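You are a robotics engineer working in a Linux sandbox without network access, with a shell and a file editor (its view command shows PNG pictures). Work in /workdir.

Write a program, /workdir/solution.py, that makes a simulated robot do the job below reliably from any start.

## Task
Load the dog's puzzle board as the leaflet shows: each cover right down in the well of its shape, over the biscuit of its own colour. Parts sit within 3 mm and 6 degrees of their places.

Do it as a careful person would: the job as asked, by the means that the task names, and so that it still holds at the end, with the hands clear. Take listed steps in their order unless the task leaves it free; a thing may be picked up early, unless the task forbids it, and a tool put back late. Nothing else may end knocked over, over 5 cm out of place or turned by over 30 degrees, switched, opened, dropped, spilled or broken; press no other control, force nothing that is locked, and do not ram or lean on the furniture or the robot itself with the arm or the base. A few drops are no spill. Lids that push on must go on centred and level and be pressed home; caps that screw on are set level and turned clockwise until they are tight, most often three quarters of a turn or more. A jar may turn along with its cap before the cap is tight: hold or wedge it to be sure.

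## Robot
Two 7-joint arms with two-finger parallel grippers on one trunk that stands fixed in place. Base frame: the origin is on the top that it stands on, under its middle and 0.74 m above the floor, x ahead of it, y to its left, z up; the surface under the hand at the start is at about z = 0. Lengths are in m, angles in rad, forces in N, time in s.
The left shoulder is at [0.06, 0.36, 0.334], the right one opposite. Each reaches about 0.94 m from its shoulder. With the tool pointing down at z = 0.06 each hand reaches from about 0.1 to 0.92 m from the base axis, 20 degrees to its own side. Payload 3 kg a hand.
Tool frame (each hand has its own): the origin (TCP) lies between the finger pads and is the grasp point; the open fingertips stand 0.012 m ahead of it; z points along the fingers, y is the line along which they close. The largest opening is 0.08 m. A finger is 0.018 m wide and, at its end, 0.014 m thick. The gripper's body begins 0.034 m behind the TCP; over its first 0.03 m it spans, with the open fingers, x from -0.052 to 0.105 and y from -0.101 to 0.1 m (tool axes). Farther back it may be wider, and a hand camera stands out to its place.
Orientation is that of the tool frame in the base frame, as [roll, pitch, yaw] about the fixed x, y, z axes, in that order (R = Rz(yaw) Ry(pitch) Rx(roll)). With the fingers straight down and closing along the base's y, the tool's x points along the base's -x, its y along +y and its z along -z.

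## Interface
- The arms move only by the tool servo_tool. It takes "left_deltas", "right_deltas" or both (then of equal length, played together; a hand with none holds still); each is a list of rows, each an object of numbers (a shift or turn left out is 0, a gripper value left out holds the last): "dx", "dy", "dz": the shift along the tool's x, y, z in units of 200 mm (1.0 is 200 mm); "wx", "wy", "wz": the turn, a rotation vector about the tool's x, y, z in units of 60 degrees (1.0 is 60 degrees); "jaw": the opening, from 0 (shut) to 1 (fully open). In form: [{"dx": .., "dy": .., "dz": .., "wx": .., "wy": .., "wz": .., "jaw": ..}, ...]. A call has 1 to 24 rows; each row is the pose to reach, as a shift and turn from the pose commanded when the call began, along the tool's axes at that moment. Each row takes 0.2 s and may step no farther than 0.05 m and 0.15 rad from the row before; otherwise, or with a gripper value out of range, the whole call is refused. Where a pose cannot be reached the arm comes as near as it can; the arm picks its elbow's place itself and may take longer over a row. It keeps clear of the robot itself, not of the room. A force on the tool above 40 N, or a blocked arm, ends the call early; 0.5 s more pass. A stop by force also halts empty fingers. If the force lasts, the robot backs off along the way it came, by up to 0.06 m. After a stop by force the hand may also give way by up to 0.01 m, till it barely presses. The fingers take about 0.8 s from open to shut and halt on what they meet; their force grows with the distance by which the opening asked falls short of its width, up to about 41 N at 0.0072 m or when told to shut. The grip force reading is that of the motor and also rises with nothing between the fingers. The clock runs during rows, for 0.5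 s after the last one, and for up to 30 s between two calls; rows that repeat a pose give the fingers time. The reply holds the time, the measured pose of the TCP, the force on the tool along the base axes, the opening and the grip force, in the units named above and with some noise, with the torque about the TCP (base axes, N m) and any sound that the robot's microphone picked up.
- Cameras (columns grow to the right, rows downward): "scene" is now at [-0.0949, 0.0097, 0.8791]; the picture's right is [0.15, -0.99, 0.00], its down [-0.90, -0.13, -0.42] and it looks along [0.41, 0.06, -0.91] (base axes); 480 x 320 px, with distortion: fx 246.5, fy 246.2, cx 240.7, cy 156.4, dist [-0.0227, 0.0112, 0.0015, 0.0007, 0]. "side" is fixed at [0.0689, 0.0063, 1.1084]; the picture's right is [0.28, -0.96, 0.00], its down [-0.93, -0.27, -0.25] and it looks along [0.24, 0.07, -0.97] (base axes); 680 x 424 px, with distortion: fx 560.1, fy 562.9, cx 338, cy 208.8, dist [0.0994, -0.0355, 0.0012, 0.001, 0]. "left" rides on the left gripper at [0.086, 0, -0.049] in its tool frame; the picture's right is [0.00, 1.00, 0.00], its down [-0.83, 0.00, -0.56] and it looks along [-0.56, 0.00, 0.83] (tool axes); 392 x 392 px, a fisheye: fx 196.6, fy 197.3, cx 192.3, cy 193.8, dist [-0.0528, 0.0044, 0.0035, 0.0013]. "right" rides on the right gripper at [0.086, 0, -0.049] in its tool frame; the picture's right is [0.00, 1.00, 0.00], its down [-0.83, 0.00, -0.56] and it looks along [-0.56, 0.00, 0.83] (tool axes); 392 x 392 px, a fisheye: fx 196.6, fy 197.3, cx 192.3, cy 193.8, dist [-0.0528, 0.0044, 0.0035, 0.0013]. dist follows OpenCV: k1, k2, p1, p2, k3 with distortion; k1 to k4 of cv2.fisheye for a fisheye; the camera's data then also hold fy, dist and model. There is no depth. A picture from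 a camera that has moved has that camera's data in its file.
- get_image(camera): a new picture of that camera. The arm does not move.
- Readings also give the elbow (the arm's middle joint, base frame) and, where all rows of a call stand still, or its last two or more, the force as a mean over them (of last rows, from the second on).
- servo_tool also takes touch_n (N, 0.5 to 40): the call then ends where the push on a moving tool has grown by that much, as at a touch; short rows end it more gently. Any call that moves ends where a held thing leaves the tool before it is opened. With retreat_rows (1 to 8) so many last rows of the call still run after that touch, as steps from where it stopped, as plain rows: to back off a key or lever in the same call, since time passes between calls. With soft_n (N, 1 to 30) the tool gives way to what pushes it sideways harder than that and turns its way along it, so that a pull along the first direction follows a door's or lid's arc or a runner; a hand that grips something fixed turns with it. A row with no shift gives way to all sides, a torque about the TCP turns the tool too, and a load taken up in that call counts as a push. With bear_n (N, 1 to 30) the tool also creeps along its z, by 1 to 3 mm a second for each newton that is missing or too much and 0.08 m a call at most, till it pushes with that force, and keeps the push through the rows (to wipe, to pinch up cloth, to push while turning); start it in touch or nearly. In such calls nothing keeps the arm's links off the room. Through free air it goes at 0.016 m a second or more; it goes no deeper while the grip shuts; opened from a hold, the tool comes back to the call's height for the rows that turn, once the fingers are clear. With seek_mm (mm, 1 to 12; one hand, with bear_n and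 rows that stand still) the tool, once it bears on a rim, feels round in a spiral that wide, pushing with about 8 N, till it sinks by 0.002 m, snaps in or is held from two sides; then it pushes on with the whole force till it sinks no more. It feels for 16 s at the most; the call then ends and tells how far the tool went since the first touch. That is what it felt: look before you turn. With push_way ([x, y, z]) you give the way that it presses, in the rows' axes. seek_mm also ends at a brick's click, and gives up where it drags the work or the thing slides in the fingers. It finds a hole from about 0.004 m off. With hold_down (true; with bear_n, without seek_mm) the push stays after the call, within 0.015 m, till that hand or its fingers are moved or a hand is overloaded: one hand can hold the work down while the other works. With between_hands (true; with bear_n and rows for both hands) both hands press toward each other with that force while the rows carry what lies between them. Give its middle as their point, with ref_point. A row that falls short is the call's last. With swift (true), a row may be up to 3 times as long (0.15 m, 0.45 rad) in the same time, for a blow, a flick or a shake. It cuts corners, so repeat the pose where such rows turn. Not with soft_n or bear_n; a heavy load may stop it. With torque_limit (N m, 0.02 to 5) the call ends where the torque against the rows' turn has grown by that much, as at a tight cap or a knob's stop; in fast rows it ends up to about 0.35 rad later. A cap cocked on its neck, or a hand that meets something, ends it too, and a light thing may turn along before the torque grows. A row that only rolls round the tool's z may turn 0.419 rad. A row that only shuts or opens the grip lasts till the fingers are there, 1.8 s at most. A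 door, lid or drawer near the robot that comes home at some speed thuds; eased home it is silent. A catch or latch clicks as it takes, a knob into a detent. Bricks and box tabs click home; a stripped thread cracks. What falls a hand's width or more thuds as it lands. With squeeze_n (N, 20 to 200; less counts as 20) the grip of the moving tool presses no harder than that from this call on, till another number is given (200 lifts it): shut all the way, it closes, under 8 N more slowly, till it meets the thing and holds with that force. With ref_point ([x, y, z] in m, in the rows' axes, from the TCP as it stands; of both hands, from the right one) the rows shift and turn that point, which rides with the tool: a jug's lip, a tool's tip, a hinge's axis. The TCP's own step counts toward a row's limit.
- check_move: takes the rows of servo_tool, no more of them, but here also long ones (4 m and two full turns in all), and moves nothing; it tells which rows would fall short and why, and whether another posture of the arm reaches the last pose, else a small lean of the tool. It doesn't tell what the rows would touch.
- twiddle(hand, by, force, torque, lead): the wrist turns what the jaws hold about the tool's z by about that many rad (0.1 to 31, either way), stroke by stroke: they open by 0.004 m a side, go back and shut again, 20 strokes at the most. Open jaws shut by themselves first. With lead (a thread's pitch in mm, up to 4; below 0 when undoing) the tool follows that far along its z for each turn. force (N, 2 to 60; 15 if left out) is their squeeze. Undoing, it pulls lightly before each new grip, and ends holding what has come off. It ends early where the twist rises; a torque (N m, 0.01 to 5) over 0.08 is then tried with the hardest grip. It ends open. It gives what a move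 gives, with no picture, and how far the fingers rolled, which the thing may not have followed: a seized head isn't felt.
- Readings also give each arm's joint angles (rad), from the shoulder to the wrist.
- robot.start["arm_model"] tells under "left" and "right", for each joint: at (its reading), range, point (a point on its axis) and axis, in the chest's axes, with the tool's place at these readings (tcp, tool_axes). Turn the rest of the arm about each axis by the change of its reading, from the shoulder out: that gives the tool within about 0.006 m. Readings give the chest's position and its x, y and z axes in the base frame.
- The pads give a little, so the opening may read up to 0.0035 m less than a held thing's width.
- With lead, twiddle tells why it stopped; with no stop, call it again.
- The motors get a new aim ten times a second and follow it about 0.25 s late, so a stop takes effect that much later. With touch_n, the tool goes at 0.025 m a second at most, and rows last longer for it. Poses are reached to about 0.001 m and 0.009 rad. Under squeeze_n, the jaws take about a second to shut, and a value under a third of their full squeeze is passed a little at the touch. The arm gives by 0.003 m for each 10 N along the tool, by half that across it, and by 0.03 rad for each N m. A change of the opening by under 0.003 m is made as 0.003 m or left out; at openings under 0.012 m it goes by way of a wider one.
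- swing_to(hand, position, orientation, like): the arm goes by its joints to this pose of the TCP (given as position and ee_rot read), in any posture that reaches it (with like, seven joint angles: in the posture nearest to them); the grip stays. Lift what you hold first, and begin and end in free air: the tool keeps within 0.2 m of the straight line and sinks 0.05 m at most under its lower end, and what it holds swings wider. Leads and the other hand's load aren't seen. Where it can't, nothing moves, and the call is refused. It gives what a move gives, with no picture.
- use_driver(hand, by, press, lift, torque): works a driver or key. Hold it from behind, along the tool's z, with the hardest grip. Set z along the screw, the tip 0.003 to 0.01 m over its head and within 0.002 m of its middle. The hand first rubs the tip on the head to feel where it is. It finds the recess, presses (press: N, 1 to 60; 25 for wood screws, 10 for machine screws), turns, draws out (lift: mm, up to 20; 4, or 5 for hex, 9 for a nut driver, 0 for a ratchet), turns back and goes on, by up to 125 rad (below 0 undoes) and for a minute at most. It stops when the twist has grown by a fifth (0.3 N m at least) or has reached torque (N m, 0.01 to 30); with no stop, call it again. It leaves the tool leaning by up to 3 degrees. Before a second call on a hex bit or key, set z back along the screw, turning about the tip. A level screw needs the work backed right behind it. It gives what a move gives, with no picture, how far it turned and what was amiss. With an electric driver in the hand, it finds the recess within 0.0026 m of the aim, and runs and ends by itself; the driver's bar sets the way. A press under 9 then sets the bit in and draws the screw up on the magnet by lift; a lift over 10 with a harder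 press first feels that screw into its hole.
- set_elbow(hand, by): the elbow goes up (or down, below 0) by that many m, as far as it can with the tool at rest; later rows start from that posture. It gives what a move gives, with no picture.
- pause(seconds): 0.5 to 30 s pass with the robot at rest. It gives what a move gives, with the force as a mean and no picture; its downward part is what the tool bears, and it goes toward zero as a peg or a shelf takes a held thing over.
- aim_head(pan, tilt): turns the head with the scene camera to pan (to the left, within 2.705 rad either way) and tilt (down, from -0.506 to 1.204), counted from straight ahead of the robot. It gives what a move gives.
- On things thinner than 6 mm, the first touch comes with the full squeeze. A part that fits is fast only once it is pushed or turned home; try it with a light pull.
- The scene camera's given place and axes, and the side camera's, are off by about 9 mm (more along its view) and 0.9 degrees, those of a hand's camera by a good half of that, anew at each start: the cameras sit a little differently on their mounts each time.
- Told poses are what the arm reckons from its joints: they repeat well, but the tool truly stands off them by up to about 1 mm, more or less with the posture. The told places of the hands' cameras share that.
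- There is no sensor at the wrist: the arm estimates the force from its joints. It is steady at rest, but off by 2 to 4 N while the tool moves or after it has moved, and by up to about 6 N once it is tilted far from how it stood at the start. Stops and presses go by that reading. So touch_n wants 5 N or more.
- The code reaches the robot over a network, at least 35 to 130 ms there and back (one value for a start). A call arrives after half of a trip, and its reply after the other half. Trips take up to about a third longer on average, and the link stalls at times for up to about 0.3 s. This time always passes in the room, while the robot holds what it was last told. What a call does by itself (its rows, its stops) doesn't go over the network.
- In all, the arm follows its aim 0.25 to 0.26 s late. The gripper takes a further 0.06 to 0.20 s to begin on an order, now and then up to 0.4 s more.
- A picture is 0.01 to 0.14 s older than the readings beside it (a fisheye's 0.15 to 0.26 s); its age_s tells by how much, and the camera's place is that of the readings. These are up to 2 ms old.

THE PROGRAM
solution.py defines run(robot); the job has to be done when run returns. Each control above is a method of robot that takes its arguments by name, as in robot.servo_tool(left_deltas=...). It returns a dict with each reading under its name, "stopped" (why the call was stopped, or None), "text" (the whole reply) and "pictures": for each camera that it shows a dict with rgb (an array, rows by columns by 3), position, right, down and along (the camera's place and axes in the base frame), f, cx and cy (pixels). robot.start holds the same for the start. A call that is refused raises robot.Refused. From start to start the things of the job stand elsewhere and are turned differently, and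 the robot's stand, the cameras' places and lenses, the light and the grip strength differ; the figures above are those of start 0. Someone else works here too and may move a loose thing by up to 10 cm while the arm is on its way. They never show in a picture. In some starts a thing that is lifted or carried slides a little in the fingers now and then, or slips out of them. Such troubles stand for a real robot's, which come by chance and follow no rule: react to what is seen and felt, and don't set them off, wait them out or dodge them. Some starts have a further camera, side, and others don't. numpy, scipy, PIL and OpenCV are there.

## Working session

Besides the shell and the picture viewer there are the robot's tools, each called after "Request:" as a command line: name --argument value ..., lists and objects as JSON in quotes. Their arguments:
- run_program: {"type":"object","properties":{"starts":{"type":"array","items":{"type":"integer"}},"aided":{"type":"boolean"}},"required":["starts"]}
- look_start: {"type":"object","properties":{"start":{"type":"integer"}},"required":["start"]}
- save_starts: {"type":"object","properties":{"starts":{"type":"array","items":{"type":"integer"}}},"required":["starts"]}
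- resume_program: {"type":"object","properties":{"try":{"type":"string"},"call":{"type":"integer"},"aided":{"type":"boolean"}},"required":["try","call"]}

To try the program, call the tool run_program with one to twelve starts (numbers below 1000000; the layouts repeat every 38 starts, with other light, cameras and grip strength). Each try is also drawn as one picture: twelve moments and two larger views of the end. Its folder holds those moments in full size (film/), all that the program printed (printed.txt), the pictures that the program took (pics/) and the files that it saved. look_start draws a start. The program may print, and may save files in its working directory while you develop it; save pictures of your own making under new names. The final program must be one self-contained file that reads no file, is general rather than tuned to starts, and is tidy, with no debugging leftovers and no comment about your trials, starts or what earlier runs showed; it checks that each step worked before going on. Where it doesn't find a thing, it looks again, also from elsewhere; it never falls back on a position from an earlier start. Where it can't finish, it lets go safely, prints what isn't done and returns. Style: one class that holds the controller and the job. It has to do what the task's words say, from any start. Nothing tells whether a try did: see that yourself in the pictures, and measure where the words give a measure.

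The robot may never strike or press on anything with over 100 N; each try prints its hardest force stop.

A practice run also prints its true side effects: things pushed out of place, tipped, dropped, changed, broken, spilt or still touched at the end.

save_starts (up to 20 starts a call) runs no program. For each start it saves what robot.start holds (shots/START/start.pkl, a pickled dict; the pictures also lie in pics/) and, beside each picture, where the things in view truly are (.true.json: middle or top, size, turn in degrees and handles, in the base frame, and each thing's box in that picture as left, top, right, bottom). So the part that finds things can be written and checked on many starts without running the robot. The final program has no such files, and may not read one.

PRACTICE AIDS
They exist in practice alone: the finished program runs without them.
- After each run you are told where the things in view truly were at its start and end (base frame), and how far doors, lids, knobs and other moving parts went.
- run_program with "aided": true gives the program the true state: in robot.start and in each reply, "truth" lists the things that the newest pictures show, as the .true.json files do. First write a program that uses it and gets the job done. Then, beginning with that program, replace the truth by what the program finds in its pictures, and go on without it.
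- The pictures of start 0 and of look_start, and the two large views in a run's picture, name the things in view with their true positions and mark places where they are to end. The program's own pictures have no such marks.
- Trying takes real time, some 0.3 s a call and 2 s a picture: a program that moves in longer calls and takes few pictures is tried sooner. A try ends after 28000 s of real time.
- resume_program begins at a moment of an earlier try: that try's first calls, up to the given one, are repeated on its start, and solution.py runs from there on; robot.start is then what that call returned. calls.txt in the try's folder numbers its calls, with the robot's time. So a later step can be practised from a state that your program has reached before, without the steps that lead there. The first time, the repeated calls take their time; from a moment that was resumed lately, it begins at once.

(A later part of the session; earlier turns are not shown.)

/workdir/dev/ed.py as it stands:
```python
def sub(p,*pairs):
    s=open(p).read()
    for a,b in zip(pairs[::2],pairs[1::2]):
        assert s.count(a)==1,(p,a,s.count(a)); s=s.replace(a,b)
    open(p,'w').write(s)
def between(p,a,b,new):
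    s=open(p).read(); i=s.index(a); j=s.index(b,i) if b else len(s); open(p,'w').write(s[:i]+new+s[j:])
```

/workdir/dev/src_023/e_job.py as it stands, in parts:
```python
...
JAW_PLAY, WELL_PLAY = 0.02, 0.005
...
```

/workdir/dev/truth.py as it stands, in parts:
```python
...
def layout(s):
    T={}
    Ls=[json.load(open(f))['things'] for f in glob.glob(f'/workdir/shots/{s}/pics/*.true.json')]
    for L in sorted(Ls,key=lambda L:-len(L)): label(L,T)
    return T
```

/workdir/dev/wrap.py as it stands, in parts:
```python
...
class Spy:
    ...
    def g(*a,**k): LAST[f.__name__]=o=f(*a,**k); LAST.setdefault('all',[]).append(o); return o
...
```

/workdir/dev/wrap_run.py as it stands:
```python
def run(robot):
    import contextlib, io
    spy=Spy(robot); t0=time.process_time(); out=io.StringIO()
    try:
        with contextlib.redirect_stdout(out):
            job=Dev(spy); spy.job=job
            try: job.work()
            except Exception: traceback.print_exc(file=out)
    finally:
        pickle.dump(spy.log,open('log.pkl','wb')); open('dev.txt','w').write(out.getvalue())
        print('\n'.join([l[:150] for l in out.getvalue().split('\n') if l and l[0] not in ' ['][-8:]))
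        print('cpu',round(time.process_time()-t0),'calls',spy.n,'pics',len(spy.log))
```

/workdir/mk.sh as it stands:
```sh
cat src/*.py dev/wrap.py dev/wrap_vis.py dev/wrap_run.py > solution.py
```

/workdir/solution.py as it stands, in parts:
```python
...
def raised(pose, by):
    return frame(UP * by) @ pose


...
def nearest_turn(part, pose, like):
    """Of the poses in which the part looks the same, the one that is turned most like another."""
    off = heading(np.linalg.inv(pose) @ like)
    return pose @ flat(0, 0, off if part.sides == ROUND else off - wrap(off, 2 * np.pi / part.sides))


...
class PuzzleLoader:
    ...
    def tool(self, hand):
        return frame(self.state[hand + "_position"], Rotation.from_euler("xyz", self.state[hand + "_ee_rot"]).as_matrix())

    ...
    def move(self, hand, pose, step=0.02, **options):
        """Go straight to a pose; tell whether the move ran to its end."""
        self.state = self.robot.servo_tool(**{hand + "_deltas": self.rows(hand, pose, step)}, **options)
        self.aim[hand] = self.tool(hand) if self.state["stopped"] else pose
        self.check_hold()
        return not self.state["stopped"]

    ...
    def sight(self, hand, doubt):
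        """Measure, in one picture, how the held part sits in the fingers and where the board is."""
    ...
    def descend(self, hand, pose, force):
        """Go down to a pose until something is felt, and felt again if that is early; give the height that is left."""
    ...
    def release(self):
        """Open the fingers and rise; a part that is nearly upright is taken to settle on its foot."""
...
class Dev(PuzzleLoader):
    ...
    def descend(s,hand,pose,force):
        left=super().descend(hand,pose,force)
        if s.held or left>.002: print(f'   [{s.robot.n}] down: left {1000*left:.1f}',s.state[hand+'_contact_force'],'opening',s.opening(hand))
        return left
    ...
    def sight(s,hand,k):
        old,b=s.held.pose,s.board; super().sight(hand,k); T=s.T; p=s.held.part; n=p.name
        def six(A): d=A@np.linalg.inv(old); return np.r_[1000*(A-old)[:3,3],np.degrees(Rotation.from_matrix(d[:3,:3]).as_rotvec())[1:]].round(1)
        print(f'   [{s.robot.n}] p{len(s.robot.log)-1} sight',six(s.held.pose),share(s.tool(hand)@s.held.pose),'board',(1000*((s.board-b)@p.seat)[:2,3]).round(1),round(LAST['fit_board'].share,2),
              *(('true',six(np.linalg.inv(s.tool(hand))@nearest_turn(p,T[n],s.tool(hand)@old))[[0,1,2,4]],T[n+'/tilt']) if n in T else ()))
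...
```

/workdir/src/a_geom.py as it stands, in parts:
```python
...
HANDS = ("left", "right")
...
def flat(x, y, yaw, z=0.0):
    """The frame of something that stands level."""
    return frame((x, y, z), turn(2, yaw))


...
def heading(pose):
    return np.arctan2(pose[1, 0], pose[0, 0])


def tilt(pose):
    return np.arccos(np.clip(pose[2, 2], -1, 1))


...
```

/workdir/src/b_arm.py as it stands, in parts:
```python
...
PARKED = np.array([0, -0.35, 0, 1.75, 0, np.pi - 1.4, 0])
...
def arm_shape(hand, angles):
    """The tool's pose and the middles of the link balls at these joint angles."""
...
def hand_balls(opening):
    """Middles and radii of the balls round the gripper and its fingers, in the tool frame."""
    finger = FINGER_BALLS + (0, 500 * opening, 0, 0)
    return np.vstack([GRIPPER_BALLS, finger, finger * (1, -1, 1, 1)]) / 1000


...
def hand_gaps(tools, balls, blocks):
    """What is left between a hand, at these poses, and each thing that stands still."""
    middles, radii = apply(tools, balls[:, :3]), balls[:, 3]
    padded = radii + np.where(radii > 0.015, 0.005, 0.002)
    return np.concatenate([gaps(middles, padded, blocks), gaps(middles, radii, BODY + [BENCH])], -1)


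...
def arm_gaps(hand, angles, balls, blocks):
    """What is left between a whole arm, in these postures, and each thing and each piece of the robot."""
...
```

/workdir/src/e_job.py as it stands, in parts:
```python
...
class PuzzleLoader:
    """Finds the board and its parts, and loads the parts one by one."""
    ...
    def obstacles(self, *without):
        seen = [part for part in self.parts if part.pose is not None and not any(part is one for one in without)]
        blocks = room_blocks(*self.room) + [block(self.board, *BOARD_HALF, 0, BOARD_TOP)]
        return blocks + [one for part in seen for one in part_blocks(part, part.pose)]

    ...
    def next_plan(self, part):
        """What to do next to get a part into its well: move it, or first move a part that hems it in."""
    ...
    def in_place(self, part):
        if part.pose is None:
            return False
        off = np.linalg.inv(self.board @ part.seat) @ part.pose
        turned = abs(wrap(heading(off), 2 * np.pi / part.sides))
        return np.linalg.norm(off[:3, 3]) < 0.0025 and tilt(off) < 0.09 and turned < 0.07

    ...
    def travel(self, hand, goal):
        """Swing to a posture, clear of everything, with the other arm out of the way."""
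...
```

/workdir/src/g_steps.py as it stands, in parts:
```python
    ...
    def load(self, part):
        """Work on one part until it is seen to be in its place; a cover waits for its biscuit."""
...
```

```bash
cd /workdir && cat dev/ld.py; cat > dev/y2.py <<'E'
exec(open('/workdir/dev/ld.py').read())
import time
from truth import layout
def world(s):
    d=pickle.load(open(f'/workdir/shots/{s}/start.pkl','rb')); T=layout(s)
    j=PuzzleLoader(SimpleNamespace(start=d,Refused=KeyError)); P=lambda t:flat(t[0],t[1],t[3],t[2])
    T.setdefault('leads',T.get('toys',0)+np.array([.005,-.89,0,.087])); T.setdefault('toys',T['leads']-np.array([.005,-.89,0,.087]))
    j.board=P(T['board']); j.room=[P(T['leaflet'])@flat(0,-.0885,0),P(T['toys']),P(T['leads'])]
    for p in j.parts:
        k=tuple(p.name.split()); p.pose=P(T[k]) if k in T else None
    j.cur={h:PARKED for h in HANDS}; j.op={h:.08 for h in HANDS}
    j.angles=lambda h:j.cur[h]; j.opening=lambda h:j.op[h]; j.tool=lambda h:arm_shape(h,j.cur[h])[0]; j.swings=0; j.low=[]
    def swing(h,q):
        j.low.append(hand_gaps(arm_shape(h,np.linspace(j.cur[h],q,12))[0],hand_balls(j.op[h]),j.obstacles(j.held and j.held.part))[:,:-6].min()); j.cur[h]=q; j.swings+=1
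    j.swing=swing
    return j
RRT=[0]; _w=winding_route
def winding_route(*a): RRT[0]+=1; return _w(*a)
def simulate(j):
    out=[]
    for p in j.parts:
      for n in range(6):
        if p.pose is None or j.in_place(p): break
        pl=j.next_plan(p)
        if not pl: out.append('noplan '+p.name); break
        h=pl.hand; g=pl.grip
        try:
            j.op[h]=g.width+JAW_PLAY; j.travel(h,pl.start.angles); j.op[h]=g.width
            j.held=SimpleNamespace(hand=h,part=pl.part,pose=np.linalg.inv(g.pose)); j.travel(h,pl.end.angles); j.held=None
        except RuntimeError as e: out.append(f'{pl.part.name} c{pl.cost:.1f} held={bool(j.held)} {e}'); j.held=None; pl.part.failures.append((h,pl.source@g.pose)); continue
        pl.part.pose=pl.target
    return out
if __name__=='__main__':
    for s in map(int,sys.argv[1:]):
        j=world(s); RRT[0]=0; t0=time.time(); o=simulate(j); print(s,f'{time.time()-t0:.0f}s swings {j.swings} rrt {RRT[0]} low {1000*min(j.low):.0f}',*o,flush=True)
E
export OMP_NUM_THREADS=1; (python dev/y2.py $(seq 0 18) > /tmp/a.txt 2>&1 &  python dev/y2.py $(seq 19 37) > /tmp/b.txt 2>&1; wait); paste /tmp/a.txt /tmp/b.txt | cut -c1-220
```

```text
import glob,sys,pickle
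sys.path.insert(0,'/workdir/dev')
exec(''.join(open(f).read() for f in sorted(glob.glob('/workdir/src/*.py'))))
np.set_printoptions(precision=3,suppress=True,linewidth=160)
0 4s swings 147 rrt 0 low 17	19 4s swings 103 rrt 0 low 18
1 2s swings 94 rrt 0 low 12	20 3s swings 105 rrt 0 low 17
2 5s swings 114 rrt 0 low 15	21 2s swings 95 rrt 0 low 20
3 3s swings 92 rrt 0 low 21	22 2s swings 136 rrt 0 low 24
4 3s swings 100 rrt 0 low 14	23 3s swings 103 rrt 0 low 23
5 3s swings 109 rrt 0 low 14	24 7s swings 137 rrt 0 low 17
6 1s swings 100 rrt 0 low 17	25 3s swings 117 rrt 0 low 19
7 3s swings 139 rrt 0 low 16	26 3s swings 128 rrt 0 low 13
8 11s swings 149 rrt 15 low 12	27 2s swings 108 rrt 0 low 18
9 3s swings 102 rrt 0 low 17	28 3s swings 146 rrt 0 low 13
10 5s swings 106 rrt 2 low 16	29 3s swings 131 rrt 0 low 22
11 2s swings 105 rrt 0 low 18	30 3s swings 103 rrt 0 low 14
12 3s swings 107 rrt 0 low 29	31 5s swings 128 rrt 0 low 13
13 1s swings 96 rrt 0 low 13	32 2s swings 106 rrt 0 low 14
14 3s swings 100 rrt 0 low 23	33 2s swings 100 rrt 0 low 15
15 5s swings 110 rrt 0 low 14	34 6s swings 157 rrt 1 low 13
16 3s swings 96 rrt 0 low 12	35 3s swings 148 rrt 0 low 20
17 2s swings 89 rrt 0 low 20	36 2s swings 103 rrt 0 low 13
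18 2s swings 103 rrt 0 low 15	37 1s swings 91 rrt 0 low 15
```

```bash
cd /workdir && cat > dev/y3.py <<'E'
exec(open('/workdir/dev/y2.py').read().rsplit("\nif __name__",1)[0])
for s in (8,10,34):
    j=world(s); R=j.route
    def route(hand,goal,balls,blocks):
        n=RRT[0]; o=R(hand,goal,balls,blocks)
        if RRT[0]>n:
            a=j.cur[hand]; m=np.minimum(arm_gaps(hand,np.array([a,goal]),balls,blocks).min(0)-.002,SWING_ROOM); g=arm_gaps(hand,np.linspace(a,goal,40),balls,blocks); b=np.flatnonzero((g<=m).any(0))
            print(s,hand,bool(j.held),len(o),arm_shape(hand,a)[0][:3,3],arm_shape(hand,goal)[0][:3,3],len(blocks),[(int(i),round(1000*g[:,i].min())) for i in b])
        return o
    j.route=route; simulate(j); print([r[:2,3] for r in j.room])
E
OMP_NUM_THREADS=1 python dev/y3.py
```

```text
8 left False 3 [0.482 0.36  0.599] [ 0.243 -0.287  0.1  ] 21 [(0, -12), (3, -37), (30, -40)]
8 left False 3 [ 0.33 -0.22  0.1 ] [ 0.22  -0.354  0.067] 21 [(2, 7), (10, 5), (22, -32), (26, 1), (50, -33), (62, -36), (63, -30), (64, -12), (66, -40)]
8 left True 3 [ 0.22  -0.354  0.067] [0.342 0.126 0.067] 20 [(5, -24), (9, -15), (14, 12), (15, -3), (21, -32), (25, -9), (48, -42), (60, -43), (61, -36), (62, -8), (64, -35), (65, 11)]
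8 left False 2 [0.34  0.001 0.079] [0.482 0.36  0.599] 21 [(3, -10), (30, -35)]
8 right False 2 [ 0.482 -0.36   0.599] [0.179 0.122 0.071] 21 [(3, 0), (30, -16)]
8 left False 6 [0.482 0.36  0.599] [ 0.037 -0.182  0.067] 21 [(0, -37), (3, -37), (5, -24), (6, -2), (10, -2), (13, -8), (22, -2), (26, -8), (27, -32), (30, -65)]
8 left True 2 [ 0.037 -0.182  0.067] [0.33  0.09  0.067] 20 [(5, -37), (6, -24), (7, -37), (14, -12), (15, -4), (22, -32), (23, -31), (24, -20), (25, -32), (31, -32), (33, -7), (46, -6), (49, -10), (50, -25), (51, -21)]
8 right False 2 [ 0.482 -0.36   0.599] [0.092 0.2   0.067] 21 [(0, 3), (3, -37), (30, -29)]
8 left False 2 [0.482 0.36  0.599] [ 0.242 -0.209  0.065] 21 [(3, -37), (30, -22)]
8 left False 2 [ 0.23  -0.22   0.065] [ 0.23  -0.22   0.071] 21 [(22, 9)]
8 left False 2 [ 0.174 -0.105  0.079] [0.482 0.36  0.599] 21 [(3, -2), (30, -28)]
8 right False 4 [ 0.482 -0.36   0.599] [0.287 0.236 0.1  ] 21 [(3, -21), (30, -47)]
8 left False 2 [0.482 0.36  0.599] [ 0.33 -0.22  0.1 ] 21 [(0, -8), (3, -37), (30, -33)]
8 right False 2 [ 0.482 -0.36   0.599] [0.268 0.125 0.1  ] 21 [(3, -17), (30, -22)]
8 right False 2 [0.136 0.009 0.116] [0.245 0.404 0.1  ] 21 [(21, -19), (66, -44), (67, -11)]
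[array([0.431, 0.006]), array([0.465, 0.45 ]), array([ 0.47, -0.44])]
10 left False 2 [ 0.247 -0.199  0.079] [ 0.304 -0.362  0.071] 20 [(21, -8), (48, -20), (60, -20), (61, -18), (64, -34)]
10 left True 2 [ 0.304 -0.362  0.071] [ 0.348 -0.194  0.079] 19 [(5, 10), (62, -1)]
[array([ 0.472, -0.144]), array([0.565, 0.3  ]), array([ 0.57, -0.59])]
34 left True 2 [ 0.222 -0.421  0.068] [ 0.25  -0.22   0.068] 20 [(21, -1), (64, -4)]
[array([ 0.53, -0.  ]), array([0.565, 0.45 ]), array([ 0.57, -0.44])]
```

```bash
cd /workdir && cat > dev/wrap_stage2.py <<'E'
SKEW={'black biscuit':(0,0,8),'red biscuit':(0,.003,0),'green biscuit':(0,0,40),'white biscuit':(0,0,85),'yellow biscuit':(.007,0,-15),
      'black cover':(0,0,25),'red cover':(.004,.003,0),'white cover':(.012,0,10)}
_insert=Dev.insert
def insert(s):
    part=s.held.part; k=SKEW.pop(part.name,None)
    if k is None: return _insert(s)
    hand=s.held.hand; s.sight(hand,1); print('   STAGE',part.name,k)
    seat=nearest_turn(part,s.board@part.seat,s.tool(hand)@s.held.pose)@flat(k[0],k[1],np.radians(k[2])); pose=seat@np.linalg.inv(s.held.pose)
    s.move(hand,raised(pose,.04)); s.descend(hand,raised(pose,-.003),6); s.release()
Dev.insert=insert
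E
sh mk.sh && cat dev/wrap_stage2.py >> solution.py && python -c "import ast;ast.parse(open('solution.py').read())"
```

```text
(no output)
```

Request:
run_program --starts '[112,113]' --aided true

```text
start 112: the program ran to its end; ended at 535 s after 459 calls; force stops 0; side effects: none; picture: runs/024_start112/film.png
truly, at the start (base frame, m): puzzle board middle [0.385, -0.05, 0.013], turned -90.0 degrees; bone biscuit middle [0.284, -0.299, 0.008], turned -40.0 degrees; round cover middle [0.442, 0.176, 0.028], turned 60.0 degrees; bone biscuit middle [0.213, 0.057, 0.008], turned -79.0 degrees; square cover middle [0.428, -0.272, 0.028], turned 38.0 degrees; bone biscuit middle [0.184, -0.286, 0.008], turned -43.0 degrees; six-sided cover middle [0.423, 0.284, 0.028], turned 103.0 degrees; bone biscuit middle [0.346, -0.267, 0.008], turned -31.0 degrees; three-sided cover middle [0.39, -0.392, 0.028], turned 153.0 degrees; bone biscuit middle [0.331, 0.24, 0.008], turned 21.0 degrees; five-sided cover middle [0.408, 0.415, 0.028], turned -54.0 degrees; dog toys carton middle [0.615, 0.4, 0.045], turned -93.0 degrees; leaflet middle [0.643, -0.009, 0.133], turned -91.0 degrees; dog leads carton middle [0.62, -0.49, 0.045], turned -88.0 degrees
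truly, at the end (base frame, m): puzzle board middle [0.383, -0.05, 0.013], turned -90.0 degrees; bone biscuit middle [0.433, 0.053, 0.016], turned 90.0 degrees; round cover middle [0.433, 0.052, 0.044], turned -36.0 degrees; bone biscuit middle [0.431, -0.05, 0.016], turned -90.0 degrees; square cover middle [0.434, -0.05, 0.044], turned 0.0 degrees; bone biscuit middle [0.433, -0.152, 0.016], turned -90.0 degrees; six-sided cover middle [0.433, -0.153, 0.044], turned -30.0 degrees; bone biscuit middle [0.321, 0.012, 0.016], turned 90.0 degrees; three-sided cover middle [0.316, -0.001, 0.044], turned 150.0 degrees; bone biscuit middle [0.331, -0.111, 0.016], turned -90.0 degrees; five-sided cover middle [0.332, -0.114, 0.044], turned -162.0 degrees
Trouble: the white biscuit slipped out of the fingers
The board is loaded.
cpu 23 calls 459 pics 63

start 113: the program ran to its end; ended at 535 s after 462 calls; force stops 0; side effects: none; picture: runs/024_start113/film.png
truly, at the start (base frame, m): puzzle board middle [0.427, -0.045, 0.013], turned -89.0 degrees; bone biscuit middle [0.405, -0.301, 0.008], turned 62.0 degrees; round cover middle [0.511, 0.17, 0.028], turned -81.0 degrees; bone biscuit middle [0.226, 0.046, 0.008], turned -141.0 degrees; square cover middle [0.473, -0.27, 0.028], turned -2.0 degrees; bone biscuit middle [0.393, -0.438, 0.008], turned -118.0 degrees; six-sided cover middle [0.473, 0.253, 0.028], turned -82.0 degrees; bone biscuit middle [0.184, -0.168, 0.008], turned -136.0 degrees; three-sided cover middle [0.48, -0.407, 0.028], turned 14.0 degrees; bone biscuit middle [0.364, 0.274, 0.008], turned 122.0 degrees; five-sided cover middle [0.317, 0.403, 0.028], turned -28.0 degrees; dog toys carton middle [0.665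, 0.4, 0.045], turned -93.0 degrees; leaflet middle [0.677, -0.015, 0.133], turned -87.0 degrees; dog leads carton middle [0.67, -0.49, 0.045], turned -88.0 degrees
truly, at the end (base frame, m): puzzle board middle [0.424, -0.045, 0.013], turned -89.0 degrees; bone biscuit middle [0.472, 0.059, 0.016], turned 91.0 degrees; round cover middle [0.472, 0.058, 0.044], turned -166.0 degrees; bone biscuit middle [0.474, -0.046, 0.016], turned -87.0 degrees; square cover middle [0.474, -0.043, 0.044], turned -178.0 degrees; bone biscuit middle [0.476, -0.146, 0.016], turned -89.0 degrees; six-sided cover middle [0.477, -0.146, 0.044], turned 152.0 degrees; bone biscuit middle [0.361, 0.014, 0.016], turned -88.0 degrees; three-sided cover middle [0.354, 0.024, 0.044], turned 31.0 degrees; bone biscuit middle [0.374, -0.105, 0.016], turned -88.0 degrees; five-sided cover middle [0.371, -0.104, 0.044], turned 54.0 degrees
The board is loaded.
cpu 24 calls 462 pics 66
```

```bash
cd /workdir; for s in 112 113; do echo == $s; grep -E "^\[|STAGE|SEAT|ODD|TRUTH|Trouble|SEEK|NOT" runs/024_start$s/dev.txt | cut -c1-150 | sed 's/ share.*err/ err/'; done
```

```text
== 112
[28] t=36 black biscuit left final=False cost 4.9 lean -34 w36 sh0
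[47] t=63 black biscuit left final=True cost 0.9 lean 0 w18 sh0
   STAGE black biscuit (0, 0, 8)
   [71] p11 inspect SEAT est [-0.2  0.4 -0.   7.9] ok=False true [0. 1. 0. 8.] err [ 0.5 -0.4 -0.  -0.3] tilt 0
[71] t=90 black biscuit right final=True cost 0.4 lean 0 w18 sh0
   [78] p12 inspect SEAT est [0.1 0.7 0.  7.9] ok=False true [0. 1. 0. 8.] err [ 0.6 -0.6  0.  -0.4] tilt 0
   [92] p14 inspect SEAT est [ 0.5  0.   0.  -0.9] ok=True true [0. 0. 0. 0.] err [ 1.1  0.1  0.  -1.1] tilt 0
[92] t=113 red biscuit right final=True cost 0.9 lean 0 w18 sh0
   STAGE red biscuit (0, 0.003, 0)
   [114] p17 inspect SEAT est [-2.  -0.1 -0.  -1.3] ok=True true [-2.  0.  0.  0.] err [ 0.3 -0.5 -0.  -1.6] tilt 0
[114] t=136 green biscuit left final=True cost 3.5 lean 0 w18 sh0
   STAGE green biscuit (0, 0, 40)
   [141] p20 inspect SEAT est [ 0.1 -0.8  0.  39.9] ok=False true [ 0. -1.  0. 40.] err [ 0.9  0.2  0.  -0.5] tilt 0
[141] t=169 green biscuit left final=True cost 0.4 lean 0 w18 sh0
   [145] p21 inspect SEAT est [ 0.2 -0.8  0.  40.6] ok=False true [ 0. -1.  0. 40.] err [0.8 0.1 0.  0.2] tilt 0
   [159] p23 inspect SEAT est [-0.2  0.3 -0.  -0.4] ok=True true [0. 1. 0. 0.] err [ 0.3 -0.9 -0.  -0.8] tilt 0
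[159] t=187 white biscuit right final=True cost 1.4 lean 0 w18 sh0
   STAGE white biscuit (0, 0, 85)
   [185] p26 inspect SEAT est [ 1.4  0.   0.  84.5] ok=False true [ 1.  0.  0. 85.] err [ 0.6 -0.5  0.  -0.8] tilt 0
[185] t=221 white biscuit left final=True cost 0.8 lean 0 w18 sh0
   [192] p27 inspect SEAT est [ 0.9 -0.2  0.  85.7] ok=False true [ 1.  0.  0. 85.] err [0.3 0.4 0.  0.3] tilt 0
Trouble: the white biscuit slipped out of the fingers
[207] t=249 yellow biscuit left final=True cost 1.4 lean 0 w18 sh0
   STAGE yellow biscuit (0.007, 0, -15)
   [231] p32 inspect ODD est tilt 13 true 15 [0.321 0.005 0.02 ] centre err [-0.1  0.8  2.3] share 0.8 upright 0.66
[231] t=278 yellow biscuit right final=True cost 0.5 lean 0 w18 sh0
   [238] p33 inspect ODD est tilt 13 true 15 [0.321 0.005 0.02 ] centre err [-0.1 -0.4  2.3] share 0.86 upright None
   [252] p35 inspect SEAT est [ 0.4  1.5  0.  -0.9] ok=True true [0. 2. 0. 0.] err [ 0.9 -0.6  0.  -1.3] tilt 0
[252] t=301 black cover left final=True cost 1.4 lean 0 w22 sh0
[259] t=310 black cover left final=True cost 1.5 lean 0 w22 sh0
   STAGE black cover (0, 0, 25)
   [286] p39 inspect SEAT est [ 0.8 -1.  10.  24.7] ok=False true [ 1. -2.  8. 25.] err [ 0.2  0.9  2.  -0.7] tilt 2
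[286] t=338 black cover left final=True cost 0.4 lean 0 w22 sh0
   [290] p40 inspect SEAT est [ 0.8 -1.  10.  25. ] ok=False true [ 1. -2.  8. 25.] err [ 0.2  0.7  2.  -0.4] tilt 2
   [304] p42 inspect SEAT est [ 0.1 -0.5  0.  -0.1] ok=True true [ 0. -1.  0.  0.] err [ 0.5  0.4  0.  -0.5] tilt 0
[304] t=356 red cover right final=True cost 0.8 lean 0 w22 sh0
   STAGE red cover (0.004, 0.003, 0)
   [330] p45 inspect SEAT est [-1.2  2.  10.   3.4] ok=False true [-2.  3.  7.  3.] err [ 1.  -1.8  3.   0. ] tilt 4
[330] t=385 red cover right final=True cost 0.6 lean 0 w22 sh0
   [334] p46 inspect SEAT est [-1.4  1.8 10.   2.9] ok=False true [-2.  3.  7.  3.] err [ 1.1 -2.1  3.  -0.5] tilt 4
   [348] p48 inspect SEAT est [ 0.4  0.4  0.  -0.1] ok=True true [1. 0. 0. 0.] err [ 0.2  0.1  0.  -0.5] tilt 0
[348] t=405 green cover left final=True cost 0.7 lean 0 w22 sh0
   [371] p51 inspect SEAT est [ 0.3  0.8 -0.   0. ] ok=True true [0. 0. 0. 0.] err [ 0.9  0.5 -0.   0. ] tilt 0
[371] t=432 white cover left final=True cost 1.6 lean 0 w22 sh0
   [375] TRUTH moved white cover 64 mm from [0.405 0.413 0.   ] to [0.363 0.365 0.   ] turn -4 tilt 0
[375] t=436 white cover right final=True cost 1.8 lean 0 w22 sh0
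   STAGE white cover (0.012, 0, 10)
   [405] p55 inspect SEAT est [11.9 -3.9 10.   9.5] ok=False true [11.8 -3.6  9.  10. ] err [ 0.2 -0.7  1.  -0.9] tilt 1
[405] t=472 white cover left final=True cost 0.6 lean 0 w22 sh0
   [412] p56 inspect SEAT est [12.  -3.9 10.   9.8] ok=False true [11.8 -3.6  9.  10. ] err [ 0.6 -0.3  1.  -0.6] tilt 1
   [426] p58 inspect SEAT est [ 0.3 -0.3  0.   0.3] ok=True true [ 0. -1.  0.  0.] err [ 0.7  0.6  0.  -0. ] tilt 0
[426] t=497 yellow cover right final=True cost 1.6 lean 0 w22 sh0
   [455] p61 inspect SEAT est [ 0.6 -1.4  0.  -0.1] ok=True true [ 1.2 -0.2  0.   0. ] err [ 0.2 -0.3  0.  -0.3] tilt 0
== 113
[28] t=40 black biscuit right final=True cost 1.3 lean 0 w18 sh0
   STAGE black biscuit (0, 0, 8)
   [52] p9 inspect SEAT est [ 0.6 -0.   0.   7. ] ok=False true [1.2 0.1 0.  8. ] err [ 0.9  0.5  0.  -0.9] tilt 0
[52] t=69 black biscuit right final=True cost 0.4 lean 0 w18 sh0
   [56] p10 inspect SEAT est [0.4 0.3 0.  6.4] ok=False true [1.2 0.1 0.  8. ] err [ 0.7  1.   0.  -1.4] tilt 0
   [70] p12 inspect SEAT est [-0.5 -0.4 -0.  -1.5] ok=True true [ 0.2 -0.9  0.   0. ] err [ 1.2  1.2 -0.  -1.3] tilt 0
[70] t=87 red biscuit right final=True cost 1.1 lean 0 w18 sh0
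   STAGE red biscuit (0, 0.003, 0)
   [92] p15 inspect SEAT est [-2.8 -0.3 -0.   0.3] ok=False true [-3.   0.1  0.   0. ] err [ 0.9  0.3 -0.   0.6] tilt 0
[92] t=112 red biscuit right final=True cost 0.3 lean 0 w18 sh0
   [96] p16 inspect SEAT est [-2.8 -0.3  0.   0. ] ok=False true [-3.   0.1  0.   0. ] err [1.  0.4 0.  0.3] tilt 0
   [110] p18 inspect SEAT est [-0.2 -0.7 -0.  -1.1] ok=True true [ 0.  -0.9  0.   0. ] err [ 0.4  0.8 -0.  -0.8] tilt 0
[110] t=129 green biscuit right final=True cost 1.3 lean 0 w18 sh0
   STAGE green biscuit (0, 0, 40)
   [136] p21 inspect SEAT est [ 1.   0.1 -0.  39.3] ok=False true [ 0.8  0.1  0.  40. ] err [ 0.4  0.5 -0.  -0.6] tilt 0
[136] t=159 green biscuit right final=True cost 0.5 lean 0 w18 sh0
   [140] p22 inspect SEAT est [ 1.  -0.  -0.  38.9] ok=False true [ 0.8  0.1  0.  40. ] err [ 0.9  0.4 -0.  -0.9] tilt 0
   [154] p24 inspect SEAT est [0.4 0.3 0.  0.4] ok=True true [-0.2  0.1  0.   0. ] err [1.  0.9 0.  0.5] tilt 0
[154] t=177 white biscuit right final=True cost 1.3 lean 0 w18 sh0
   STAGE white biscuit (0, 0, 85)
   [178] p27 inspect SEAT est [ 0.2  0.5 -0.  85.6] ok=False true [ 0.9 -0.1  0.  85. ] err [ 0.   0.8 -0.   0.8] tilt 0
[178] t=205 white biscuit left final=True cost 0.7 lean 0 w18 sh0
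   [185] p28 inspect SEAT est [ 0.3  0.4 -0.  85.3] ok=False true [ 0.9 -0.1  0.  85. ] err [-1.3  0.8 -0.   0.5] tilt 0
   [199] p30 inspect SEAT est [-0.2  1.   0.  -0.9] ok=True true [-0.1  0.9  0.   0. ] err [ 0.1  0.1  0.  -0.7] tilt 0
[199] t=233 yellow biscuit left final=True cost 1.0 lean 0 w18 sh0
   STAGE yellow biscuit (0.007, 0, -15)
   [222] p33 inspect ODD est tilt 0 true 15 [0.362 0.02  0.02 ] centre err [-0.7 -1.3 -3.8] share 0.72 upright 0.72
[222] t=257 yellow biscuit right final=True cost 0.4 lean 0 w18 sh0
   [229] p34 inspect ODD est tilt 14 true 15 [0.362 0.02  0.02 ] centre err [0.5 0.5 0.2] share 0.84 upright 0.56
[229] t=267 yellow biscuit right final=True cost 0.6 lean 0 w18 sh0
   [233] p35 inspect ODD est tilt 14 true 15 [0.362 0.02  0.02 ] centre err [0.7 0.1 0.2] share 0.76 upright None
   [247] p37 inspect SEAT est [0.  0.2 0.  0.2] ok=True true [0.  0.1 0.  1. ] err [ 0.2  0.6  0.  -0.3] tilt 0
[247] t=285 black cover left final=True cost 1.2 lean 0 w22 sh0
   STAGE black cover (0, 0, 25)
   [276] p40 inspect SEAT est [ 0.4 -0.  10.  25.1] ok=False true [ 1.2  0.1 10.  25. ] err [0.5 0.7 0.  0.5] tilt 0
[276] t=318 black cover left final=True cost 0.4 lean 0 w22 sh0
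   [280] p41 inspect SEAT est [ 0.4  0.  10.  24.9] ok=False true [ 1.2  0.1 10.  25. ] err [0.5 0.8 0.  0.3] tilt 0
   [294] p43 inspect SEAT est [ 0.1 -0.3  0.   0.4] ok=True true [1.2 0.1 0.  1. ] err [-0.3  0.2  0.  -0.3] tilt 0
[294] t=337 red cover left final=True cost 1.0 lean 0 w22 sh0
   STAGE red cover (0.004, 0.003, 0)
   [319] p46 inspect ODD est tilt 13 true 12 [ 0.474 -0.043  0.048] centre err [-0.   0.   0.3] share 0.86 upright 0.68
[319] t=365 red cover left final=True cost 0.5 lean 0 w22 sh0
   [323] p47 inspect ODD est tilt 13 true 12 [ 0.474 -0.043  0.048] centre err [0.1 0.9 0.3] share 0.88 upright None
   [337] p49 inspect SEAT est [-0.1  0.2  0.   0.3] ok=True true [0.  1.1 0.  1. ] err [ 0.1 -0.1  0.  -0.3] tilt 0
[337] t=386 green cover left final=True cost 0.6 lean 0 w22 sh0
   [357] p52 inspect SEAT est [ 0.2  0.8 -0.   0. ] ok=False true [-0.2  1.1  0.   0. ] err [-0.4  0.1 -0.   0. ] tilt 0
[357] t=409 green cover left final=True cost 0.3 lean 0 w22 sh0
   [361] p53 inspect SEAT est [ 0.1  0.8 -0.   0. ] ok=True true [-0.2  1.1  0.   0. ] err [-0.2 -0.1 -0.   0. ] tilt 0
   [375] p55 inspect SEAT est [ 0.3  0.4 -0.   0. ] ok=True true [-0.2  0.1  0.   0. ] err [-0.1  0.8 -0.   0. ] tilt 0
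[375] t=427 white cover right final=True cost 2.7 lean -15 w22 sh1
   STAGE white cover (0.012, 0, 10)
   [406] p58 inspect ODD est tilt 0 true 6 [ 0.363 -0.097  0.053] centre err [ 4.3 -3.   0.3] share 0.54 upright 0.54
[406] t=465 white cover left final=True cost 0.6 lean 0 w22 sh0
   [413] p59 inspect ODD est tilt 0 true 6 [ 0.363 -0.097  0.053] centre err [ 2.6 -3.6  0.3] share 0.64 upright 0.65
   [428] p61 inspect SEAT est [ 0.3 -0.2  0.  -1. ] ok=True true [ 0.5  0.   0.  -1. ] err [-0.7  0.1  0.   0.3] tilt 0
[428] t=493 yellow cover right final=True cost 1.2 lean 0 w22 sh0
   [458] p64 inspect SEAT est [-0.2 -0.3  0.  -0.2] ok=True true [-0.5 -0.6  0.   0. ] err [ 0.2  0.3  0.  -0.3] tilt 0
```

```bash
cd /workdir && python - <<'E'
exec(open('dev/ed.py').read())
between('src/e_job.py','        off = np.linalg.inv(self.board @ part.seat) @ part.pose','    def route(','''        seat = self.board @ part.seat
        off = np.linalg.inv(seat) @ nearest_turn(part, part.pose, seat)
        return np.linalg.norm(off[:3, 3]) < 0.0025 and tilt(off) < 0.09 and abs(heading(off)) < 0.07

''')
E
awk 'length>120{print FILENAME": "FNR": "length": "$0}' src/*.py; python -m pyflakes --version; python -m pycodestyle --version; python -m flake8 --version
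```

```text
src/b_arm.py: 147: 124:                 ahead = [index for index in range(2, len(left)) if np.array_equal(reach(left[0], left[index]), left[index])]
src/d1_camera.py: 32: 121:         rays = np.dstack([plain * np.sinc(radius / np.pi), np.cos(radius)] if fisheye else [plain, np.ones_like(radius)])
src/d1_camera.py: 46: 124:                            rays=pixel_rays(lens, *rgb.shape[:2]), contrast=np.stack([dx * dx, dx * dy, dy * dy], -1).sum(2))
src/d1_camera.py: 95: 121:         boxes += [box(foot, (-0.1, -0.066, 0), (0.126, 0.066, 0.16)), box(foot, (-0.11, -0.105, 0), (0.09, 0.105, 0.09))]
src/d1_camera.py: 159: 124:         changes = solve(lambda tried: misses(view, marks, place(tried)), np.array(spread), changes, max(0.35, reach / 4), 3)
src/d1_camera.py: 218: 121:     """Fit the board's edges from a guess; it may also rise and tilt by some play, to make up for the camera's errors."""
src/d1_camera.py: 237: 123:         return np.concatenate([misses(fit.view, fit.marks, pose, fit.view.told @ mounts[fit.view.camera]) for fit in fits])
src/d2_parts.py: 64: 138:                 paint(template, [(pixels - centre) * scale + half for pixels in outlines(view, thing, turned, max(level, floor))], weight)
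src/d2_parts.py: 74: 125:                            overlap=(template * coloured).sum() / ((template * abs(window)).sum() + coloured[ring].sum() + 1))
src/d2_parts.py: 79: 122:     return evidence[paint(np.zeros(evidence.shape, np.uint8), outlines(view, part, pose, plain_level(part, pose)), 1) > 0]
src/d2_parts.py: 130: 127:         contrast = (sample(view.contrast, project(view, apply(place(tried), points))) * np.c_[x * x, 2 * x * y, y * y]).sum(-1)
src/e_job.py: 33: 122:         return frame(self.state[hand + "_position"], Rotation.from_euler("xyz", self.state[hand + "_ee_rot"]).as_matrix())
src/e_job.py: 171: 124:             remote = 8 + 8 * np.linalg.norm(spot - self.board[:3, 3]) + 9 * (np.linalg.norm(spot - part.pose[:3, 3]) < 0.05)
src/e_job.py: 183: 125:         return np.reshape([flat(*spot[:2], yaw) @ centred for spot in spots for yaw in np.arange(8) * np.pi / 4], (-1, 4, 4))
src/e_job.py: 186: 121:         """Set a tipped part on its foot, or so nearly that it drops onto it; else first lay it down handier for that."""
src/f_look.py: 71: 127:         alike = [other for other in others if other.colour == part.colour or {other.colour, part.colour} == {"black", "white"}]
python3.13: No module named pyflakes
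python3.13: No module named pycodestyle
python3.13: No module named flake8
```

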